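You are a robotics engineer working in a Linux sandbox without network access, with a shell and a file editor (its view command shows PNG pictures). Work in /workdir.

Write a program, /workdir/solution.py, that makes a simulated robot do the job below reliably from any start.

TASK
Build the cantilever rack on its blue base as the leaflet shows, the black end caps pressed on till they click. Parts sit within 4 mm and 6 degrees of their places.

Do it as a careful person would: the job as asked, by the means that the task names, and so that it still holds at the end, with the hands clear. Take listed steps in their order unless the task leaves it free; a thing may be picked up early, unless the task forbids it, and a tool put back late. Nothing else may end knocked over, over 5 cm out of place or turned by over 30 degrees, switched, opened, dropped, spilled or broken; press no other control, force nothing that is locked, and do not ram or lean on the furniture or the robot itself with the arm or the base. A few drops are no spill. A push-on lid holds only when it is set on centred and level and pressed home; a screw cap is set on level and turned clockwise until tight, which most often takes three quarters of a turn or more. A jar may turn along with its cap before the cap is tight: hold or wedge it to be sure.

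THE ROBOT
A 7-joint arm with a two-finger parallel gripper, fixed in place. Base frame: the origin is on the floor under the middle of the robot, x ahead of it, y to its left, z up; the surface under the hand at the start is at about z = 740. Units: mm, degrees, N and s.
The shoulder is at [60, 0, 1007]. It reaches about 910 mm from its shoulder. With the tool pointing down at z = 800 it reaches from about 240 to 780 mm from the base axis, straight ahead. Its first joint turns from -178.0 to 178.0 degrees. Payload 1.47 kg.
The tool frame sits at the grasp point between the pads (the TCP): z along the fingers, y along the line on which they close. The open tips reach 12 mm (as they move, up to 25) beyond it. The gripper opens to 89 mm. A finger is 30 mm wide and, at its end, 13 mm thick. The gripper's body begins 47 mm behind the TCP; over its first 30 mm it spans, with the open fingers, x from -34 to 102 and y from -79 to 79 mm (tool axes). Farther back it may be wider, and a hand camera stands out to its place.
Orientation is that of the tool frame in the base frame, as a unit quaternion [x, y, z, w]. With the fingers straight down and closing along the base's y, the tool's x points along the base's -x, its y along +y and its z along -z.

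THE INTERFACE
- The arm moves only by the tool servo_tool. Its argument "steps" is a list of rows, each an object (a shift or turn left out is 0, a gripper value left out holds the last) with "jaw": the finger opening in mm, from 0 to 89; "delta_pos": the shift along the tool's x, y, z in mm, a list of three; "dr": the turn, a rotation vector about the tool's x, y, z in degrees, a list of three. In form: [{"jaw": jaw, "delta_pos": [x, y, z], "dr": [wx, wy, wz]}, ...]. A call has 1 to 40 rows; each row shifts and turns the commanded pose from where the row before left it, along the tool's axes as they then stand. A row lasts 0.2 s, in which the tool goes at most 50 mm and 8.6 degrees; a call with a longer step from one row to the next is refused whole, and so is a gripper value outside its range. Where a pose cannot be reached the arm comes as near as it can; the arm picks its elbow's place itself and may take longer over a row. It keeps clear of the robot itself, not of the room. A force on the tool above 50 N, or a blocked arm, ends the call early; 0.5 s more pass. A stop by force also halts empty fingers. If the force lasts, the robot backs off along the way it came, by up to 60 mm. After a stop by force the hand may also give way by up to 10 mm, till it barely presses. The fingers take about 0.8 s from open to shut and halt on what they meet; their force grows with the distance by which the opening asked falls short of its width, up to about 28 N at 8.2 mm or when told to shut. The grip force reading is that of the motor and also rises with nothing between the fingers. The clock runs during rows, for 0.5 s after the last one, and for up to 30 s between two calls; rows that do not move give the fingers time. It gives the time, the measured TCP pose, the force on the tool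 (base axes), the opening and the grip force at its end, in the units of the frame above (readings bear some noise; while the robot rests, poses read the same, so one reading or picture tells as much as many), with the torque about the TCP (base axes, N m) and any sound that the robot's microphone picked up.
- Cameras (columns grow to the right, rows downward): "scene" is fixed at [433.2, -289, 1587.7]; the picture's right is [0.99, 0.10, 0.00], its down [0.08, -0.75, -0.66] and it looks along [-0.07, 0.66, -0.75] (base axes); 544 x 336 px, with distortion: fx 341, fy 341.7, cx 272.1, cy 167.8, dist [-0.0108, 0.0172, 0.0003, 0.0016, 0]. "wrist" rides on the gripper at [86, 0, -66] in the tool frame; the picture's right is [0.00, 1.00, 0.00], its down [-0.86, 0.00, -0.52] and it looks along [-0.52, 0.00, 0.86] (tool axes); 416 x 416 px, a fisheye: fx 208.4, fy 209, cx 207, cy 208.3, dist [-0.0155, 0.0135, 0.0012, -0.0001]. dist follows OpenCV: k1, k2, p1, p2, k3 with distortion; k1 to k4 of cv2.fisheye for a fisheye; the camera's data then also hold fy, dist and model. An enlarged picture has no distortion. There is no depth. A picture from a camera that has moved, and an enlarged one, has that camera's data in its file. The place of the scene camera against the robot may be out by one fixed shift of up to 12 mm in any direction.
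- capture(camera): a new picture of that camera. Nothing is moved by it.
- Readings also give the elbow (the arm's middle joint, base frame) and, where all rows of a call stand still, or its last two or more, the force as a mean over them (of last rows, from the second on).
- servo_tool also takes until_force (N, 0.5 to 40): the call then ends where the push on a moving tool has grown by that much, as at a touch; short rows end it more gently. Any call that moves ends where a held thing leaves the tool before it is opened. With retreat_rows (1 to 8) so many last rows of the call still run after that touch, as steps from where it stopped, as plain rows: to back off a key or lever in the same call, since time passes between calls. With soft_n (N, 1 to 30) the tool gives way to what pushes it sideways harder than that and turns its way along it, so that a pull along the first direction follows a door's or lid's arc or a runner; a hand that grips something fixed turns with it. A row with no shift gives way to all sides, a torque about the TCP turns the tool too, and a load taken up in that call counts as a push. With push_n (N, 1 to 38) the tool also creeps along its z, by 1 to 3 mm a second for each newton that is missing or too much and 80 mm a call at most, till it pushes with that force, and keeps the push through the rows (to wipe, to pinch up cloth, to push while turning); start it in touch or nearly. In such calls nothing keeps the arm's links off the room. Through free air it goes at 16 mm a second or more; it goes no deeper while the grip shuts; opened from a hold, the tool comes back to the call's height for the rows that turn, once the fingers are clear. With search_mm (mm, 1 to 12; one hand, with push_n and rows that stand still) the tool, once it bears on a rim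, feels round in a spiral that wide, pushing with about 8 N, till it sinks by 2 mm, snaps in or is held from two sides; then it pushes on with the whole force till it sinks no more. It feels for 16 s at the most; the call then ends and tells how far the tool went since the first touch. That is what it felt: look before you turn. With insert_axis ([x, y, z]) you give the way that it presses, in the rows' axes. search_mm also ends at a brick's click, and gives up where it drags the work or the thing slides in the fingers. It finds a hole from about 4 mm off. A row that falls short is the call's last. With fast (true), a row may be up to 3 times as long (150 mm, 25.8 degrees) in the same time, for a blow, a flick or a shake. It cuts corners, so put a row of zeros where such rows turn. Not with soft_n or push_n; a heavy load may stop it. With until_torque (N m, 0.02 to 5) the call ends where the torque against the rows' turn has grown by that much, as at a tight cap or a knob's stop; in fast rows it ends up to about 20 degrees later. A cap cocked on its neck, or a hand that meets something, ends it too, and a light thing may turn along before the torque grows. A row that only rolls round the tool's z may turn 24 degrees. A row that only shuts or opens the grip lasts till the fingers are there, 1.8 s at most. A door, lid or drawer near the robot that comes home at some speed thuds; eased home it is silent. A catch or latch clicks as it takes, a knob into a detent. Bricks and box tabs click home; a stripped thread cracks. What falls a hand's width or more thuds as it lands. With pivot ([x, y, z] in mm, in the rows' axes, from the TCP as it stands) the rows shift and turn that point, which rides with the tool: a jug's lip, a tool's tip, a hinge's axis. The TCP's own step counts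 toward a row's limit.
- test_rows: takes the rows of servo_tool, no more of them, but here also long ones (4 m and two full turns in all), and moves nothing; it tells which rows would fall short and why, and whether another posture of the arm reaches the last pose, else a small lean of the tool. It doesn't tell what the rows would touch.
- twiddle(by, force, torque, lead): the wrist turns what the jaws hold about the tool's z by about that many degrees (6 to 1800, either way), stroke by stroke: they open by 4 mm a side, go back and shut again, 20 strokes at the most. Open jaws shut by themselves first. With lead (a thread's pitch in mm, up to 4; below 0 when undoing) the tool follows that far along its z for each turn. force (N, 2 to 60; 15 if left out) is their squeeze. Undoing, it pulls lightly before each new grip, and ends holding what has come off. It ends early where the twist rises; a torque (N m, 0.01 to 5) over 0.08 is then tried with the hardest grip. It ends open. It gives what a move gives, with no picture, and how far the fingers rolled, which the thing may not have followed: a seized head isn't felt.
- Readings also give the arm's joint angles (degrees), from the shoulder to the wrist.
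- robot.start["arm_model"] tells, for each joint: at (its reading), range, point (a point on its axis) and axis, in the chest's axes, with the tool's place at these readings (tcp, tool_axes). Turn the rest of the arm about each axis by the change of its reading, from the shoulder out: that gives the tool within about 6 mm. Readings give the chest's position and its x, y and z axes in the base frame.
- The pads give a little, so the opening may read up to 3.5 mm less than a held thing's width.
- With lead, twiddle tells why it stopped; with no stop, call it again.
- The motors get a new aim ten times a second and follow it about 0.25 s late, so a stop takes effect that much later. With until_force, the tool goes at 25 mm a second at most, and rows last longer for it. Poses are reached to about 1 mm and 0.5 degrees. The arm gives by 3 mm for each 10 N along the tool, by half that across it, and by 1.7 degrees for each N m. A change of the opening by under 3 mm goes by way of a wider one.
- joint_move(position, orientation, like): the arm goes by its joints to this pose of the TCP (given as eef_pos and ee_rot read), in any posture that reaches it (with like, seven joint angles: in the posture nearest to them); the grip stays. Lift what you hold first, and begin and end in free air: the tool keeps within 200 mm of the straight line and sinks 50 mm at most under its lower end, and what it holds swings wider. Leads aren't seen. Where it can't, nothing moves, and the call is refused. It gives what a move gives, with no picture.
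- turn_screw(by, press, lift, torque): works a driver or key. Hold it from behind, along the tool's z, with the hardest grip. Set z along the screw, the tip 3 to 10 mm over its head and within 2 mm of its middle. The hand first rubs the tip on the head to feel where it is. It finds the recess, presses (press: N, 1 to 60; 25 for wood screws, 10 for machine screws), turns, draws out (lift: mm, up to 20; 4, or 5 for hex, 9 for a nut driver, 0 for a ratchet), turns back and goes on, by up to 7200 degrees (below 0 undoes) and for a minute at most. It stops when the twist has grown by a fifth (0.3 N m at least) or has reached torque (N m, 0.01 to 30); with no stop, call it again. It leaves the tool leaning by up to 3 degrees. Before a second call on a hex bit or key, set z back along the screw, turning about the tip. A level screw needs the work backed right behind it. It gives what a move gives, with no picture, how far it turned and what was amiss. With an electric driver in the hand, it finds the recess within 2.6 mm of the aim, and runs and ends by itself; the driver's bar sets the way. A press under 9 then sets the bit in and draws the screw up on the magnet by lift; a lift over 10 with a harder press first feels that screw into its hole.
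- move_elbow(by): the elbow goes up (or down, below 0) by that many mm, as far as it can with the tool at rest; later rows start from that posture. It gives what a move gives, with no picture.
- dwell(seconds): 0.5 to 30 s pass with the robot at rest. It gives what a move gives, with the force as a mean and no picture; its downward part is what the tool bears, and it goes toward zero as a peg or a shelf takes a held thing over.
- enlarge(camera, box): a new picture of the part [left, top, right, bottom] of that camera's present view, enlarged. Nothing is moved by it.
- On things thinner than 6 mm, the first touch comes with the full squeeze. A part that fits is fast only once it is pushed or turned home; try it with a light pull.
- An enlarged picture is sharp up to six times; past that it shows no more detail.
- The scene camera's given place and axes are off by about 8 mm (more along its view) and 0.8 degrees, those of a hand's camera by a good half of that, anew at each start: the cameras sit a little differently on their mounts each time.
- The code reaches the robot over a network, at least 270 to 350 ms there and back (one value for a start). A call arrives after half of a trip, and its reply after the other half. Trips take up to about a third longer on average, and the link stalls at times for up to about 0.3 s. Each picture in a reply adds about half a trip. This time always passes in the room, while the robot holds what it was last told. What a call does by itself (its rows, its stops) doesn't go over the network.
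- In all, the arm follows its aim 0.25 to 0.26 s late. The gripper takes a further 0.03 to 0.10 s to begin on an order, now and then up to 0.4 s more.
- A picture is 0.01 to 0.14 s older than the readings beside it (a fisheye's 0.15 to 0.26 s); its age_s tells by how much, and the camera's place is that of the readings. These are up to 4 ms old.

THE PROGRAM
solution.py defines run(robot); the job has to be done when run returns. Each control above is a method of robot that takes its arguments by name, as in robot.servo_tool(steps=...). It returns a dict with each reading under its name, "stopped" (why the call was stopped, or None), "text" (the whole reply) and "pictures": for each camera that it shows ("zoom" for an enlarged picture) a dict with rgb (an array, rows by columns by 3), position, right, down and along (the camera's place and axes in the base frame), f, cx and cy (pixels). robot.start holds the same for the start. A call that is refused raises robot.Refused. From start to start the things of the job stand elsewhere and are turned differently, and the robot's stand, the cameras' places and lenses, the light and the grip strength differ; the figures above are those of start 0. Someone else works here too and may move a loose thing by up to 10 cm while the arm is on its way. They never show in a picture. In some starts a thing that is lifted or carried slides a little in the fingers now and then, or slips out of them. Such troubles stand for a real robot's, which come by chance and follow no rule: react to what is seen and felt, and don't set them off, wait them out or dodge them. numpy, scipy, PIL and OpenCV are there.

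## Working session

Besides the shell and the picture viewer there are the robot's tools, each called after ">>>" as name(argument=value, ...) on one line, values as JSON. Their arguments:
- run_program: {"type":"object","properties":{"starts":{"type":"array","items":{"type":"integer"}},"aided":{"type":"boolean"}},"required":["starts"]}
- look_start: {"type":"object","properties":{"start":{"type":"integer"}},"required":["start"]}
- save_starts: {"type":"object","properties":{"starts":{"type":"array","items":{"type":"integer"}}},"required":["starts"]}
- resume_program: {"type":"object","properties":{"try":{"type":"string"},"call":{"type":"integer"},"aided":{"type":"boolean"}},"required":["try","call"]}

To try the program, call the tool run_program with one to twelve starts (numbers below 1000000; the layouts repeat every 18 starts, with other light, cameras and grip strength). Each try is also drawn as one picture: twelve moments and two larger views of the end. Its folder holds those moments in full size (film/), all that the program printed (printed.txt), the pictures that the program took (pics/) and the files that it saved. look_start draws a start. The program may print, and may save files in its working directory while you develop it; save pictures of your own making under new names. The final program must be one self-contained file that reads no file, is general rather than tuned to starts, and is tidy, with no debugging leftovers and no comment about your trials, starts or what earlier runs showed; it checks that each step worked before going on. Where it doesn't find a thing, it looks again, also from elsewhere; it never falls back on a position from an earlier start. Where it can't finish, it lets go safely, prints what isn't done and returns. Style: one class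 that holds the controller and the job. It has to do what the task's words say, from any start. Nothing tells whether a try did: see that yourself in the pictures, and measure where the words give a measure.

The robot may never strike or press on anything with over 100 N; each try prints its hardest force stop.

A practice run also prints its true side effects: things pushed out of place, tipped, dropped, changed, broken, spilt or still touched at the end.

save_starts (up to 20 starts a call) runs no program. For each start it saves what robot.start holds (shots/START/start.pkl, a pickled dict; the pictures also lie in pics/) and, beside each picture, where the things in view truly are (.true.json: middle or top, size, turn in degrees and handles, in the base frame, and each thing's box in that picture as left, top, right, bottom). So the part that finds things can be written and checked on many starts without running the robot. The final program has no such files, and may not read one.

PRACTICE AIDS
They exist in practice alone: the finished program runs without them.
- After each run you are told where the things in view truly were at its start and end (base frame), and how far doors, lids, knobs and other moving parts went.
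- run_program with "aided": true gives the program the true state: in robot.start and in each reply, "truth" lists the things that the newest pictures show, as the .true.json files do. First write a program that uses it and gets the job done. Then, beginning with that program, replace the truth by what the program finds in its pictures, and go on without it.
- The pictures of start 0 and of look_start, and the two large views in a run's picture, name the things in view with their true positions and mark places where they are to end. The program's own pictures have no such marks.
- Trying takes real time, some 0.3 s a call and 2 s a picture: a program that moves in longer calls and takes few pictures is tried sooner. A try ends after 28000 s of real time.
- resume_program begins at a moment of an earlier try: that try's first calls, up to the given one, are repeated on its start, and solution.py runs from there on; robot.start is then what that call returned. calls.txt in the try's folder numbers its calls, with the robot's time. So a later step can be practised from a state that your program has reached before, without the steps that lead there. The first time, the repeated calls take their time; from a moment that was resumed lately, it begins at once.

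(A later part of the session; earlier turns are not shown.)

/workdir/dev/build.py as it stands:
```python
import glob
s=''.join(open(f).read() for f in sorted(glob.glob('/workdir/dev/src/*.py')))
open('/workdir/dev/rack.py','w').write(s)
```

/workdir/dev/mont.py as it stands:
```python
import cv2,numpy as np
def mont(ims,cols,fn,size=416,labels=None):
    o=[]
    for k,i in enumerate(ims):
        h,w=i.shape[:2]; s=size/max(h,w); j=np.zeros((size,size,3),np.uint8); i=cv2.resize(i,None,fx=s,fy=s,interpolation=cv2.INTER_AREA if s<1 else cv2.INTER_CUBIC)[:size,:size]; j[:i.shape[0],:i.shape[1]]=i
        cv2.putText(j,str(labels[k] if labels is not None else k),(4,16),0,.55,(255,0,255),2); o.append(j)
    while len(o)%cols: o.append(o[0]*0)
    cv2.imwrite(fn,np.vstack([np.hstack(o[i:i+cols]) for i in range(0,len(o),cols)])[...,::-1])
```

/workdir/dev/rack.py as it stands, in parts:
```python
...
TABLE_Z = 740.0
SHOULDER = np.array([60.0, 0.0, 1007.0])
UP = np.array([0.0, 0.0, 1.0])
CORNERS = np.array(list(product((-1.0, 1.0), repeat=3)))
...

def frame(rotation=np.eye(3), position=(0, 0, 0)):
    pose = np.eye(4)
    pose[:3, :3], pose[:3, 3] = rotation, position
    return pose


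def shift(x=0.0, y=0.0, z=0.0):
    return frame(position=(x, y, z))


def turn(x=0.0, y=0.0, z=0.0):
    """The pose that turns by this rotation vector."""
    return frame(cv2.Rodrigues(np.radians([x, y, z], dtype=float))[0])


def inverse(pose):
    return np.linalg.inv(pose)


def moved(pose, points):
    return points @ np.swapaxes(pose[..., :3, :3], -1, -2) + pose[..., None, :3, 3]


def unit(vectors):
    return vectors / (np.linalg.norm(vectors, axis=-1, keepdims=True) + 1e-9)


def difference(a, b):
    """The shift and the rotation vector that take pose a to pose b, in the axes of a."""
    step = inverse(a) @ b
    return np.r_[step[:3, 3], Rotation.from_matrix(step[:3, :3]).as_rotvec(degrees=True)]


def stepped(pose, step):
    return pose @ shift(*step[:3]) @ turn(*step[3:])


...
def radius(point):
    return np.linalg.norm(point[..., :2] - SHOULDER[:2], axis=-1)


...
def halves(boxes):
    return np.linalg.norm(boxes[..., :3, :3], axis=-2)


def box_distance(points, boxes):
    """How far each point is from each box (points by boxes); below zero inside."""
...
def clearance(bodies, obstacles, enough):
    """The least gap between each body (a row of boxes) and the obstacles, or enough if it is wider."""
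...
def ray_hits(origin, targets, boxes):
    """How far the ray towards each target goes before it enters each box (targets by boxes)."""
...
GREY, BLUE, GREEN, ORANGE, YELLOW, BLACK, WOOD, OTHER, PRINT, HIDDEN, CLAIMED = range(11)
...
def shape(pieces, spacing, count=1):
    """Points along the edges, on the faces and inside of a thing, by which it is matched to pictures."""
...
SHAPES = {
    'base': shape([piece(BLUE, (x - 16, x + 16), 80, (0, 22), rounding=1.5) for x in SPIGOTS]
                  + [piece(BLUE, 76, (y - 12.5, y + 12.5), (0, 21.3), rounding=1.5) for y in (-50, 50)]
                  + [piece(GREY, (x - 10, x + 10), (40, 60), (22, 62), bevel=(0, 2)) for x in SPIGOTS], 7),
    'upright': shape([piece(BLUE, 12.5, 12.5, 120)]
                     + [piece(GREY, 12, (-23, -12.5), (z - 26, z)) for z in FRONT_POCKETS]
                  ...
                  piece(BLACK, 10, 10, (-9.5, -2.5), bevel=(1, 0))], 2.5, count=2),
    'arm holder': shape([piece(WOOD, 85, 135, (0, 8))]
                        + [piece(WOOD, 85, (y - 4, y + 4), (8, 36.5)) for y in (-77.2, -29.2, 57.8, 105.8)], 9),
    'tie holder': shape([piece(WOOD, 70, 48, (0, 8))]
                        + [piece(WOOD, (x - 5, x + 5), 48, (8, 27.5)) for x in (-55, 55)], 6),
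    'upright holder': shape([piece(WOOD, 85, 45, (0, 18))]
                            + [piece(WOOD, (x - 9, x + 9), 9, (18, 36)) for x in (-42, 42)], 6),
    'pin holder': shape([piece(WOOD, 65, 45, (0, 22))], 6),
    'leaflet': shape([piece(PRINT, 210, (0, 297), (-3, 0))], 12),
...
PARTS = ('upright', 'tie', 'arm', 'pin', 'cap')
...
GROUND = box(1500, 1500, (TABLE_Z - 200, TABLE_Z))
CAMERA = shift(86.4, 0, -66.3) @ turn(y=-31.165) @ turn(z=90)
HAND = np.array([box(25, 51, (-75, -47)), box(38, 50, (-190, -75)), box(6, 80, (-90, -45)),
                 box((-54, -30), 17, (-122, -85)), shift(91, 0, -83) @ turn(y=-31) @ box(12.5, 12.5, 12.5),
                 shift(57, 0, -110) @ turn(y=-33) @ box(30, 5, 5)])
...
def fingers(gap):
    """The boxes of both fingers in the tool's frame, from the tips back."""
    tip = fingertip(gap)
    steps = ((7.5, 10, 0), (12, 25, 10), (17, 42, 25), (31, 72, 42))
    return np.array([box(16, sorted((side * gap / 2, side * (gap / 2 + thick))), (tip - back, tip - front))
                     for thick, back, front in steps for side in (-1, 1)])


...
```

```bash
cd /workdir; cat > dev/src/d_vision.py <<'E'

# ---------------------------------------------------------------- pictures

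def table_colour(rgb):
    """The colour of the grey table: the commonest bright colour that is nearly neutral."""
    pixels = cv2.blur(rgb, (3, 3)).reshape(-1, 3).astype(float)
    pixels = pixels[pixels.min(1) > 0.35 * np.percentile(pixels.min(1), 95) + 1]
    tint = np.log(pixels[:, ::2] / pixels[:, 1:2])
    tries = tint[::len(tint) // 300 + 1]
    near = np.abs(tint[::7] - tries[:, None]).max(2) < 0.04
    best = tries[(near.sum(1) * np.exp(-(((tries - (0.0, -0.1)) / 0.25) ** 2).sum(1))).argmax()]
    return np.median(pixels[np.abs(tint - best).max(1) < 0.05], axis=0)


def colour_labels(rgb, grey):
    x = cv2.GaussianBlur(rgb.astype(np.float32), (0, 0), 0.6) / grey.astype(np.float32)
    h, s, v = cv2.split(cv2.cvtColor(x, cv2.COLOR_RGB2HSV))
    label = np.full(h.shape, OTHER, np.uint8)
    label[(s < 0.2) & (v > 0.45)] = GREY
    label[(v < 0.5) & (s * v < 0.09)] = BLACK
    label[(h > 213) & (h < 250) & (s > 0.25) & (s * v > 0.08)] = BLUE
    label[(h > 95) & (h < 165) & (s > 0.3) & (s * v > 0.1)] = GREEN
    warm = (h < 68) & (s > 0.2) & (s * v > 0.2)
    label[warm] = WOOD
    label[warm & (h > 38) & (s > 0.42)] = YELLOW
    label[warm & (s > 0.4) & (h < 14 + 9 * s + 5 * v)] = ORANGE
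    return label


def project(view, eye, points):
    """The pixels at which a camera with the pose eye shows these points, and their depths."""
    local = (points - eye[:3, 3]) @ eye[:3, :3]
    depth = np.maximum(local[..., 2], 1.0)
    return local[..., :2] / depth[..., None] * view.f + view.centre, depth


def labels_at(label, pixels):
    index = np.rint(pixels).astype(int)
    x, y = index[..., 0], index[..., 1]
    inside = (x >= 0) & (y >= 0) & (x < label.shape[1]) & (y < label.shape[0])
    return np.where(inside, label.ravel()[np.where(inside, y * label.shape[1] + x, 0)], HIDDEN)


def outline_mask(view, eye, boxes, grow):
    """The pixels that these boxes cover when they are grown by so many mm."""
    mask = np.zeros(view.label.shape, np.uint8)
    pixels, depth = project(view, eye, moved(boxes, CORNERS * (1 + grow / halves(boxes))[:, None]))
    for corners in pixels[depth.min(1) > 5]:
        cv2.fillConvexPoly(mask, cv2.convexHull(np.rint(corners).astype(np.int32)), 1)
    return mask > 0


def votes_for(colour):
    """How strongly a pixel with each label speaks for or against a thing of this colour."""
    votes = np.full(CLAIMED + 1, -0.15)
    votes[[GREY, OTHER, PRINT, WOOD, BLACK, HIDDEN, CLAIMED]] = -1, -0.7, -1, -0.5, -0.4, 0, 0
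    votes[colour] = 0.3 if colour == GREY else 1
    if colour == GREY:
        votes[[BLUE, BLACK, OTHER]] = -1, 0, 0
    return votes


VOTES = np.array([votes_for(colour) for colour in range(PRINT + 1)])
TAPS = np.arange(-10, 11)
LAGS = TAPS[:, None] - TAPS[4:-4]
SLOPE = (LAGS * np.exp(-LAGS ** 2 / 4.5) / 4.3).astype(np.float32)
STEP = (-np.sign(LAGS) * (np.abs(LAGS) <= 4) / 4).astype(np.float32)


def find_edges(view, pixels, pace, colour, sense):
    """Search across edges, six paces either way, for where this colour ends (sense 1) or begins (-1).

    Gives how many paces off each edge lies, and whether there is one.
    """
    grid = (pixels[:, None] + pace[:, None] * TAPS[:, None]).astype(np.float32)
    slope = np.swapaxes(cv2.remap(view.tone, grid, None, cv2.INTER_LINEAR), 1, 2) @ SLOPE
    slope = np.linalg.norm(slope - 0.6 * slope.mean(1, keepdims=True), axis=1)
    within = cv2.remap(view.label, grid, None, cv2.INTER_NEAREST) == colour[:, None]
    change = np.clip(within @ STEP * sense[:, None], 0, 1)
    rows = np.arange(len(pixels))
    best = (slope * (0.05 + change) * np.exp(-(TAPS[4:-4] / 9) ** 2)).argmax(1).clip(1, 11)
    for _ in range(2):
        best = (best + slope[rows[:, None], best[:, None] + (-1, 0, 1)].argmax(1) - 1).clip(1, 11)
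    a, b, c = (slope[rows, best + k] for k in (-1, 0, 1))
    found = (b >= np.maximum(a, c)) & (change[rows, best] > 0.2)
    return best - 6 + np.clip((a - c) / np.minimum(2 * (a - 2 * b + c), -1e-9), -1, 1), found


def match_edges(form, eye, view, reach, others):
    """Look for the outline of a shape within reach of where it should be.

    The camera's pose eye and the other things (boxes, colours) are given in the shape's frame. For each
    visible point of the outline this gives its place, its outward direction, how far out the picture shows
    it, whether it does, and the size of a pixel there.
    """
    origin = eye[:3, 3]
    facing = np.einsum('nkj,nj->nk', form.sides, origin - form.edge)
    on = np.flatnonzero(facing[:, 0] * facing[:, 1] < 0)
    out = unit(np.cross(form.tangent[on], form.edge[on] - origin))
    out *= np.sign(np.einsum('nj,nkj->n', out, form.sides[on]))[:, None]
    owner = form.edge_piece[on]
    points = form.edge[on] + out * form.rounding[owner, None]
    pixels, depth = project(view, eye, points)
    keep = (depth > 20) & (pixels > 6).all(1) & (pixels < np.array(view.label.shape[::-1]) - 7).all(1)
    points, out, owner, pixels = points[keep], out[keep], owner[keep], pixels[keep]
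    if len(points) == 0:
        return points, out, np.zeros(0), np.zeros(0, bool), np.zeros(0)
    across = project(view, eye, points + out)[0] - pixels
    grain = 1 / np.linalg.norm(across, axis=1)
    boxes, colours = np.concatenate([form.boxes, others[0]]), np.concatenate([form.colours, others[1]])
    aside = out * np.maximum(0.8, 1.3 * grain)[:, None]
    hits = ray_hits(origin, np.vstack([points - aside, points + aside]), boxes).reshape(2, len(points), -1)
    hits[:, np.arange(len(points)), owner] = np.inf
    nearest = hits.min(2) - np.linalg.norm(points - origin, axis=1)
    own, beyond = colours[owner], np.where(np.isfinite(nearest[1]), colours[hits[1].argmin(1)], GREY)
    keep = (nearest[0] > -2.5) & (nearest[1] > -6) & (beyond != own) & ((own != GREY) | (beyond == BLUE))
    if not keep.any():
        return points[keep], out[keep], np.zeros(0), np.zeros(0, bool), np.zeros(0)
    pace = np.maximum(reach / 6, grain[keep] / 2)
    offset, found = find_edges(view, pixels[keep], across[keep] * pace[:, None],
                               np.where(own == GREY, beyond, own)[keep], np.where(own == GREY, -1, 1)[keep])
    return points[keep], out[keep], offset * pace, found, grain[keep]


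def match_faces(form, eye, view, label, others):
    """The visible area of a shape, the part of it that has the right colour, and the sum of its votes."""
    origin = eye[:3, 3]
    area = form.area * np.einsum('nj,nj->n', form.normal, unit(origin - form.face))
    seen = labels_at(label, project(view, eye, form.face)[0])
    on = np.flatnonzero((area > 0) & (seen != HIDDEN))
    if len(on) == 0:
        return np.zeros(3)
    hits = ray_hits(origin, form.face[on], np.concatenate([form.boxes, others[0]]))
    hits[np.arange(len(on)), form.face_piece[on]] = np.inf
    on = on[hits.min(1) > np.linalg.norm(form.face[on] - origin, axis=1) - 1.5]
    colour = form.colours[form.face_piece[on]]
    painted = colour != GREY
    return np.array([painted, painted & (seen[on] == colour), VOTES[colour, seen[on]]]) @ area[on]


def edge_rows(points, out):
    """How far each outline point moves outward for a step (shift, rotation vector) of its frame."""
    return np.c_[out, np.radians(np.cross(points, out))]


def firmness(spreads, about=np.eye(4)):
    """Rows that hold a pose to where it is, within these spreads of shift and turn in the frame about."""
    axes = about[:3, :3].T
    rows = np.r_[edge_rows(np.tile(about[:3, 3], (3, 1)), axes), np.c_[np.zeros((3, 3)), axes]]
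    return rows / np.array(spreads, float)[:, None]


def robust_step(rows, offsets, weights, scales, holds, drift):
    """The step that best explains the offsets, paying little heed to those far beyond their scales."""
    step = np.zeros(rows.shape[1])
    for widen in (2.0, 1.4, 1.0, 1.0):
        trust = weights / (1 + ((offsets - rows @ step) / (widen * scales)) ** 2)
        step = np.linalg.solve(rows.T @ (rows * trust[:, None]) + holds.T @ holds,
                               rows.T @ (offsets * trust) - holds.T @ holds @ drift)
    return step


# The frame of each part's main piece, with z along its axis, and the leans of that axis that are tried.
SPINES = {'upright': (np.eye(4), (0, 80, 85, 90)), 'tie': (shift(z=13) @ turn(y=90), (0, 70, 78, 84, 90)),
          'arm': (shift(z=13) @ turn(x=90), (0, 45, 60, 74, 82, 90)),
          'pin': (shift(z=7), (0, 65, 90)), 'cap': (shift(z=3.5), (0, 65, 90))}
FLAT = firmness((30, 30, 0.3, 0.1, 0.1, 15))
LOOSE = firmness((10, 10, 10, 15, 15, 15))

E
cat > dev/src/f_class.py <<'E'

class Stuck(Exception):
    """A step didn't work out."""


class RackBuilder:
    """Sees, plans and builds."""

    def __init__(self, robot):
        self.robot = robot
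        self.reading = robot.start
        self.mount = CAMERA
        self.grey = None
        self.table = None
        self.things = []
        self.held = None
        self.made = 0

E
cat > dev/src/g_see.py <<'E'
    # ------------------------------------------------------------ seeing

    def add(self, kind, pose):
        self.made += 1
        self.things.append(SimpleNamespace(number=self.made, kind=kind, pose=pose, slot=None, tries=0))
        return self.things[-1]

    def all_of(self, kind):
        return [thing for thing in self.things if thing.kind == kind]

    def scenery(self, *without):
        """The boxes of all known things but these, and their colours."""
        things = [thing for thing in self.things if thing not in without]
        return (np.concatenate([np.zeros((0, 4, 4))] + [t.pose @ SHAPES[t.kind].boxes for t in things]),
                np.concatenate([np.zeros(0, int)] + [SHAPES[t.kind].colours for t in things]))

    def make_view(self, picture, gap):
        axes = np.array([picture['right'], picture['down'], picture['along']]).T
        tool = frame(Rotation.from_matrix(axes).as_matrix(), picture['position']) @ inverse(CAMERA)
        if self.grey is None:
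            self.grey = table_colour(picture['rgb'])
        return SimpleNamespace(
            tool=tool, f=picture['f'], centre=np.array([picture['cx'], picture['cy']]),
            tone=((picture['rgb'] / self.grey) ** 1.6).astype(np.float32),
            label=colour_labels(picture['rgb'], self.grey),
            hand=tool @ np.concatenate([fingers(gap), HAND[[0, 2]]]))

    def sights(self, views, centre, reach, *without):
        """Each view with its camera's pose and with the boxes that lie in line with this ball."""
        boxes, colours = self.scenery(*without)
        result = []
        for view in views:
            eye = view.tool @ self.mount
            every = np.concatenate([boxes, view.hand])
            line = eye[:3, 3] + np.linspace(0.1, 1.2, 12)[:, None] * (centre - eye[:3, 3])
            near = box_distance(line, every).min(0) < reach + 30
            result.append((view, eye, every[near], np.r_[colours, [BLACK] * len(view.hand)][near]))
        return result

    def best_views(self, views, centre, count):
        """The sharpest of the views that show this point."""
        sharp = []
        for view in views:
            eye = view.tool @ self.mount
            pixel, depth = project(view, eye, centre)
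            if labels_at(view.label, pixel) != HIDDEN and np.isinf(ray_hits(eye[:3, 3], centre[None], view.hand)).all():
                sharp.append((depth / view.f, view))
        return [view for _, view in sorted(sharp, key=lambda pair: pair[0])[:count]]

    @staticmethod
    def edge_evidence(kind, pose, sights, reach):
        """Rows for the thing's pose and the camera's mount, offsets, weights, scales, and the share that fits."""
        local = inverse(pose)
        table, fitting, total = [np.zeros((0, 15))], 0, 0
        for view, eye, boxes, colours in sights:
            eye = local @ eye
            points, out, offset, found, grain = match_edges(SHAPES[kind], eye, view, reach, (local @ boxes, colours))
            fitting += (found & (np.abs(offset) < 0.5 + 0.7 * grain)).sum()
            total += len(found)
            points, out, offset, grain = points[found], out[found], offset[found], grain[found]
            seen = (points - eye[:3, 3]) @ eye[:3, :3]
            weight = min(1, 25 / max(len(points), 1)) / ((0.4 * grain) ** 2 + (0.001 * seen[:, 2]) ** 2 + 0.02)
            table.append(np.c_[edge_rows(points, out), -edge_rows(seen, out @ eye[:3, :3]), offset, weight,
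                               np.maximum(reach / 5, 0.15 + 0.4 * grain)])
        return np.vstack(table), fitting / (total + 5)

    def fit(self, kind, pose, sights, reaches, holds):
        """The pose nearby at which the thing's outline meets the edges in the pictures, and how well it does."""
        start, share = pose, 0
        for reach in reaches:
            table, share = self.edge_evidence(kind, pose, sights, reach)
            pose = stepped(pose, robust_step(table[:, :6], *table[:, 12:].T, holds, difference(start, pose)))
        return pose, share

    @staticmethod
    def coverage(kind, pose, sights, labels=None):
        """For each view: the thing's visible area, the part with its colour, and the sum of its votes."""
        local = inverse(pose)
        return np.array([match_faces(SHAPES[kind], local @ eye, view, labels[k] if labels else view.label,
                                     (local @ boxes, colours))
                         for k, (view, eye, boxes, colours) in enumerate(sights)]).reshape(-1, 3)

    def calibrate(self, views, things, reaches):
        """Fit the camera's place on the hand together with the poses of things that lie flat on the table."""
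        size = 6 * len(things) + 6
        holds = np.kron(np.eye(len(things) + 1), FLAT)
        holds[-6:, -6:] = firmness((5, 5, 5, 0.5, 0.5, 0.5))
        for reach in reaches:
            rows, tables, drift = [], [], []
            for k, thing in enumerate(things):
                sights = self.sights(views, thing.pose[:3, 3], SHAPES[thing.kind].reach, thing)
                tables.append(self.edge_evidence(thing.kind, thing.pose, sights, reach)[0])
                rows.append(np.zeros((len(tables[-1]), size)))
                rows[-1][:, 6 * k:6 * k + 6], rows[-1][:, -6:] = tables[-1][:, :6], tables[-1][:, 6:12]
                drift.append(difference(self.levelled(thing.pose), thing.pose))
            step = robust_step(np.vstack(rows), *np.vstack(tables)[:, 12:].T, holds,
                               np.concatenate(drift + [difference(CAMERA, self.mount)])).reshape(-1, 6)
            for thing, change in zip(things, step):
                thing.pose = stepped(thing.pose, change)
            self.mount = stepped(self.mount, step[-1])

    @staticmethod
    def levelled(pose):
        """The same place and heading, flat on the table."""
        return shift(*pose[:2, 3], TABLE_Z) @ turn(z=np.degrees(np.arctan2(pose[1, 0], pose[0, 0])))

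    def unclaimed(self, view, colour):
        """The view's labels without the hand, and without what known things of this colour account for."""
        eye = view.tool @ self.mount
        boxes, colours = self.scenery()
        label = view.label.copy()
        if colour != BLACK:
            boxes = boxes[(colours == colour) | (colours == PRINT)]
        label[(label == colour) & outline_mask(view, eye, boxes, 2.5)] = CLAIMED
        label[outline_mask(view, eye, view.hand, 2)] = HIDDEN
        return label

    def likelihood(self, views, labels, points, colour):
        """The mean vote of the views for a thing of this colour at each point."""
        total, count = np.zeros(points.shape[:-1]), np.zeros(points.shape[:-1])
        for view, label in zip(views, labels):
            seen = labels_at(label, project(view, view.tool @ self.mount, points)[0])
            total += VOTES[colour, seen]
            count += seen != HIDDEN
        return total / np.maximum(count, 2)

    def rough_poses(self, kind, seed, views, labels):
        """A few poses near the seed in which the thing lies within what all views show of its colour."""
        form = SHAPES[kind]
        pitch = np.clip(form.reach / 20, 2.5, 6)
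        spine, leans = SPINES.get(kind, (np.eye(4), ()))
        room = form.reach + 10
        low = np.r_[seed[:2] - 2 * room, TABLE_Z - 1.5 * pitch]
        top = 2 * form.reach + 50 if leans else 40
        size = np.ceil(np.array([4 * room, 4 * room, top]) / pitch).astype(int) + 3
        grid = low + pitch * np.moveaxis(np.indices(size), 0, -1)
        core = tuple(slice(1, -1) for _ in range(3))
        volume = np.full(size, -1.0)
        for layer in range(2, size[2] - 1):
            wide = layer * pitch < 110 or 0 not in leans
            span = slice(1, -1) if wide else slice(size[0] // 2 - 12, size[0] // 2 + 12)
            volume[span, span, layer] = self.likelihood(views, labels, grid[span, span, layer], form.colours[0])
        if leans:
            inside = moved(inverse(spine) @ form.boxes[0], np.random.default_rng(0).uniform(-0.8, 0.8, (40, 3)))
            turns = [turn(z=yaw) @ turn(y=lean) for lean in leans
                     for yaw in np.arange(0, 360 if 0 < lean < 90 else 180, np.clip(500 / form.reach, 5, 20))
                     if lean or yaw < 1]
            anchors = np.argwhere(volume[core] > 0.35) + 1
        else:
            inside, turns = form.inside[:100], [turn(z=yaw) for yaw in range(0, 360, 5)]
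            anchors = np.argwhere(np.ones((*size[:2], 1))) + (0, 0, 1.5)
        anchors = anchors[np.linalg.norm(low[:2] + pitch * anchors[:, :2] - seed[:2], axis=1) < room]
        if len(anchors) == 0:
            return []
        anchors = anchors[::len(anchors) // 1500 + 1]
        scores = np.zeros((len(turns), len(anchors)))
        for k, rotation in enumerate(turns):
            cells = np.rint(moved(rotation, inside) / pitch + anchors[0] % 1).astype(int)
            cells = anchors.astype(int)[:, None] + cells
            scores[k] = volume[cells[..., 0], cells[..., 1], cells[..., 2].clip(0, size[2] - 1)].mean(1)
        poses = []
        axes = np.array(turns)[:, :3, 2 if leans else 0]
        while len(poses) < 4 and scores.max() > 0.15:
            k, a = np.unravel_index(scores.argmax(), scores.shape)
            poses.append(shift(*low + pitch * anchors[a]) @ turns[k])
            alike = np.abs(axes @ axes[k]) > np.cos(2 * pitch / form.reach + 0.05)
            scores[np.ix_(alike, np.linalg.norm(anchors - anchors[a], axis=1) < 3.5)] = 0
        if not leans:
            return [pose @ turn(z=yaw) for pose in poses[:2] for yaw in (0, 180)]
        return [pose @ turn(x=flip) @ turn(z=roll) @ inverse(spine) for pose in poses for flip in (0, 180)
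                for roll in range(0, {'pin': 1, 'cap': 90}.get(kind, 360), 30)]

    def recognise(self, kinds, seed, views):
        """The best account of what is seen at the seed as a thing of one of these kinds: (kind, pose) or None."""
        views = self.best_views(views, seed, 6)
        labels = [self.unclaimed(view, SHAPES[kinds[0]].colours[0]) for view in views]
        solid = np.concatenate([self.scenery()[0], GROUND[None]])
        best, best_score = None, 0
        for kind in kinds:
            form = SHAPES[kind]
            sights = self.sights(views, seed, 2 * form.reach)
            poses = self.rough_poses(kind, seed, views, labels)
            if len(poses) > 6:
                sunk = clearance(np.array(poses)[:, None] @ form.boxes, solid, 0)
                gains = [self.coverage(kind, pose, sights[:4], labels)[:, 2].sum() * 0.97 ** -min(depth + 4, 0)
                         for pose, depth in zip(poses, sunk)]
                poses = [poses[k] for k in np.argsort(gains)[::-1][:7]]
            holds = LOOSE if kind in PARTS else FLAT
            first = np.clip(form.reach / 6, 4, 12)
            for pose in poses:
                pose, share = self.fit(kind, pose, sights, (first, first, first / 2, 3, 2), holds)
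                area, right, gain = self.coverage(kind, pose, sights, labels).T
                sunk = clearance((pose @ form.boxes)[None], solid, 0)[0]
                score = gain.sum() * (0.2 + share) * 0.95 ** -min(sunk + 2, 0)
                good = (right > 0.4 * area) & (right > 0.03 * form.area.sum())
                if score > best_score and share > 0.4 and good.sum() >= 2 and gain.sum() > 0.3 * area.sum() and sunk > -8:
                    best, best_score = (kind, pose), score
        return best

    def find(self, views, *kinds):
        """Look in these views for the things of these kinds (all of one colour) that aren't known yet."""
        colour = SHAPES[kinds[0]].colours[0]
        spot = np.clip(min(np.sort(halves(SHAPES[kind].boxes[0]))[1] for kind in kinds), 5, 40)
        points = self.table.cells[:, :, None] + UP * np.arange(6, 60 if kinds[0] in PARTS else 20, 8)[:, None]
        untried, misses, odds = self.table.within.copy(), 0, None
        while misses < 6:
            missing = [kind for kind in kinds if len(self.all_of(kind)) < SHAPES[kind].count]
            if not missing:
                return
            if odds is None:
                labels = [self.unclaimed(view, colour) for view in views]
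                odds = np.zeros(points.shape[:3])
                odds[untried] = np.maximum(self.likelihood(views, labels, points[untried], colour), 0)
                odds = cv2.GaussianBlur(odds, (0, 0), spot / 10)
            best = np.unravel_index((odds * untried[..., None]).argmax(), odds.shape)
            if odds[best] < 0.2 or not untried[best[:2]]:
                return
            found = self.recognise(missing, points[best], views)
            if found:
                self.add(*found)
                odds = None
            else:
                untried &= np.linalg.norm(points[:, :, 0, :2] - points[best][:2], axis=2) > 2 * spot + 10
                misses += 1

    def map_table(self, views):
        """Find the grey work table among its neighbours, as a grid of cells that are on it."""
        steps = np.arange(-930, 931, 6.0)
        cells = np.stack(np.meshgrid(steps + SHOULDER[0], steps, [TABLE_Z], indexing='ij'), -1)[:, :, 0]
        labels = [self.unclaimed(view, GREY) for view in views]
        bare = ((self.likelihood(views, labels, cells, GREY) > 0.12) & (radius(cells) < 930)).astype(np.uint8)
        bare[(np.abs(cells[..., :2] - (15, 48)) < (155, 172)).all(2)] = 0
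        _, regions, stats, _ = cv2.connectedComponentsWithStats(cv2.morphologyEx(bare, cv2.MORPH_OPEN, np.ones((4, 4))))
        if len(stats) < 2:
            raise Stuck('the table is not in sight')
        largest = regions == 1 + stats[1:, cv2.CC_STAT_AREA].argmax()
        top = cv2.fillConvexPoly(np.zeros_like(bare), cv2.convexHull(cv2.findNonZero(largest.astype(np.uint8))), 1)
        inset = 6 * cv2.distanceTransform(top, cv2.DIST_L2, 5)
        self.table = SimpleNamespace(cells=cells, inset=inset, within=cv2.dilate(top, np.ones((5, 5))) > 0)

E
cat > dev/dv.py <<'E'
import sys,pickle,time,json,glob; sys.path.insert(0,'/workdir/dev')
from rack import *
import rack
from mont import mont
np.set_printoptions(suppress=True,precision=2,linewidth=170)
PAL=np.array([[170,170,170],[0,60,255],[0,200,0],[255,90,0],[255,255,0],[0,0,0],[200,160,110],[90,0,90],[255,255,255],[0,255,255],[255,0,255]],np.uint8)
def truth(L):
    th={}
    for f in sorted(glob.glob(f'/workdir/shots/{L%18}/pics/*.true.json')):
        for t in json.load(open(f))['things']: th[(t['name'],tuple(t['centre']))]=t
    return [dict(t,kind=t['name'].split()[-1]) for t in th.values()]
def overlay(b,view,rgb,z=2,things=None):
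    im=cv2.resize(rgb,None,fx=z,fy=z,interpolation=cv2.INTER_CUBIC)
    for t in things or b.things:
        (v,eye,boxes,cols),=b.sights([view],t.pose[:3,3],SHAPES[t.kind].reach,t); L=inverse(t.pose)
        pts,out,off,found,g=match_edges(SHAPES[t.kind],L@eye,view,2,(L@boxes,cols))
        for u,f in zip(project(view,L@eye,pts)[0],found&(abs(off)<.5+.7*g)):
            cv2.circle(im,(int(((u[0]+.5)*z-.5)*8),int(((u[1]+.5)*z-.5)*8)),8,(0,255,255) if f else (255,0,255),-1,cv2.LINE_AA,3)
    return im
def compare(b,L):
    out=[]
    for t in truth(L):
        c=[x for x in b.all_of(t['kind'])]
        if not c: out.append(t['kind']+':none'); continue
        ctr=lambda x:(x.pose@[0,0,31 if x.kind=='base' else 0,1])[:3]
        x=min(c,key=lambda x:np.linalg.norm(ctr(x)-t['centre'])); d=np.linalg.norm(ctr(x)-t['centre']); tilt=np.degrees(np.arccos(np.clip(x.pose[2,2],-1,1)))
        if d>2.2 or abs(tilt-t['tilt'])>5: out.append('%s@%s d%.1f tilt %d/%d'%(t['kind'],[int(v) for v in t['centre']],d,tilt,t['tilt']))
    miss={k:s.count-len(b.all_of(k)) for k,s in SHAPES.items() if len(b.all_of(k))!=s.count}
    return miss,out
class Fake: start={}
E
cat > dev/t_see.py <<'E'
from dv import *
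def load(s):
    P,L=pickle.load(open(glob.glob(f'/workdir/runs/0[01][09]_start{s}/data.pkl')[0],'rb'))
    b=RackBuilder(Fake()); b.grey=table_colour(P[1]['rgb']); V=[b.make_view(p,88.8) for p in P]
    return b,P,V
def see(s):
    b,P,V=load(s); t=time.time(); tt=[]
    b.map_table(V[:2]); b.find(V[:2],'base'); 
    if not b.things: print(s,'no base'); return b,P,V
    b.calibrate(V[2:],b.things,(20,14,10,6,4,3,2,2)); tt.append(time.time()-t)
    for g in (('arm holder',),('tie holder','upright holder','pin holder'),('upright',),('tie',),('arm',),('pin',),('cap',)):
        b.find(V,*g); tt.append(time.time()-t)
    print(s,difference(CAMERA,b.mount),np.round(np.diff([0]+tt),1),*compare(b,s))
    return b,P,V
if __name__=='__main__':
    ims=[]
    for s in map(int,sys.argv[1:]):
        b,P,V=see(s); pickle.dump((b.things,b.mount,b.grey),open(f'/tmp/w{s}.pkl','wb'))
        for k in (1,3,5): ims+=[overlay(b,V[k],P[k]['rgb']),PAL[V[k].label]]
    mont(ims[:12],4,'/tmp/a.png',416)
E
python3 dev/build.py; cd dev; python3 t_see.py 36 38
```

```text
36 [-4.95  3.02 -4.33  0.2   0.43  0.33] [0.5 0.6 2.4 3.2 1.6 7.6 2.9 1.2] {'upright': 1, 'arm': 3, 'pin': 4, 'cap': 2, 'leaflet': 1} ['upright@[602, 323, 878] d116.0 tilt 0/0', 'arm@[-5, 618, 774] d2.4 tilt 14/0', 'pin@[468, 388, 759] d303.2 tilt 0/0', 'arm@[22, 569, 774] d57.5 tilt 14/0', 'arm@[-58, 664, 750] d24.7 tilt 164/16', 'arm@[137, 704, 773] d165.5 tilt 14/13', 'pin@[294, 203, 759] d109.6 tilt 0/0', 'arm@[147, 567, 774] d161.1 tilt 14/0', 'pin@[621, 149, 759] d236.1 tilt 0/0', 'arm@[-12, 469, 746] d25.4 tilt 177/0', 'pin@[528, 181, 759] d184.1 tilt 0/0']
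38 [0.   2.54 5.37 0.24 0.15 0.11] [0.4 0.5 2.9 2.2 2.  5.5 2.5 1.4] {'pin': 3, 'cap': 2, 'pin holder': 1, 'leaflet': 1} ['upright@[595, 84, 860] d111.0 tilt 89/0', 'arm@[148, 434, 759] d4.5 tilt 93/96', 'pin@[279, 265, 759] d260.7 tilt 89/0', 'arm@[173, 720, 755] d3.4 tilt 21/21', 'pin@[568, 460, 759] d306.4 tilt 2/0', 'pin@[221, 308, 759] d332.8 tilt 89/0', 'arm@[193, 577, 759] d17.5 tilt 176/90', 'pin@[682, 176, 759] d2.2 tilt 2/0', 'pin@[610, 31, 759] d2.0 tilt 147/0', 'tie@[661, 376, 747] d3.0 tilt 90/90']
```

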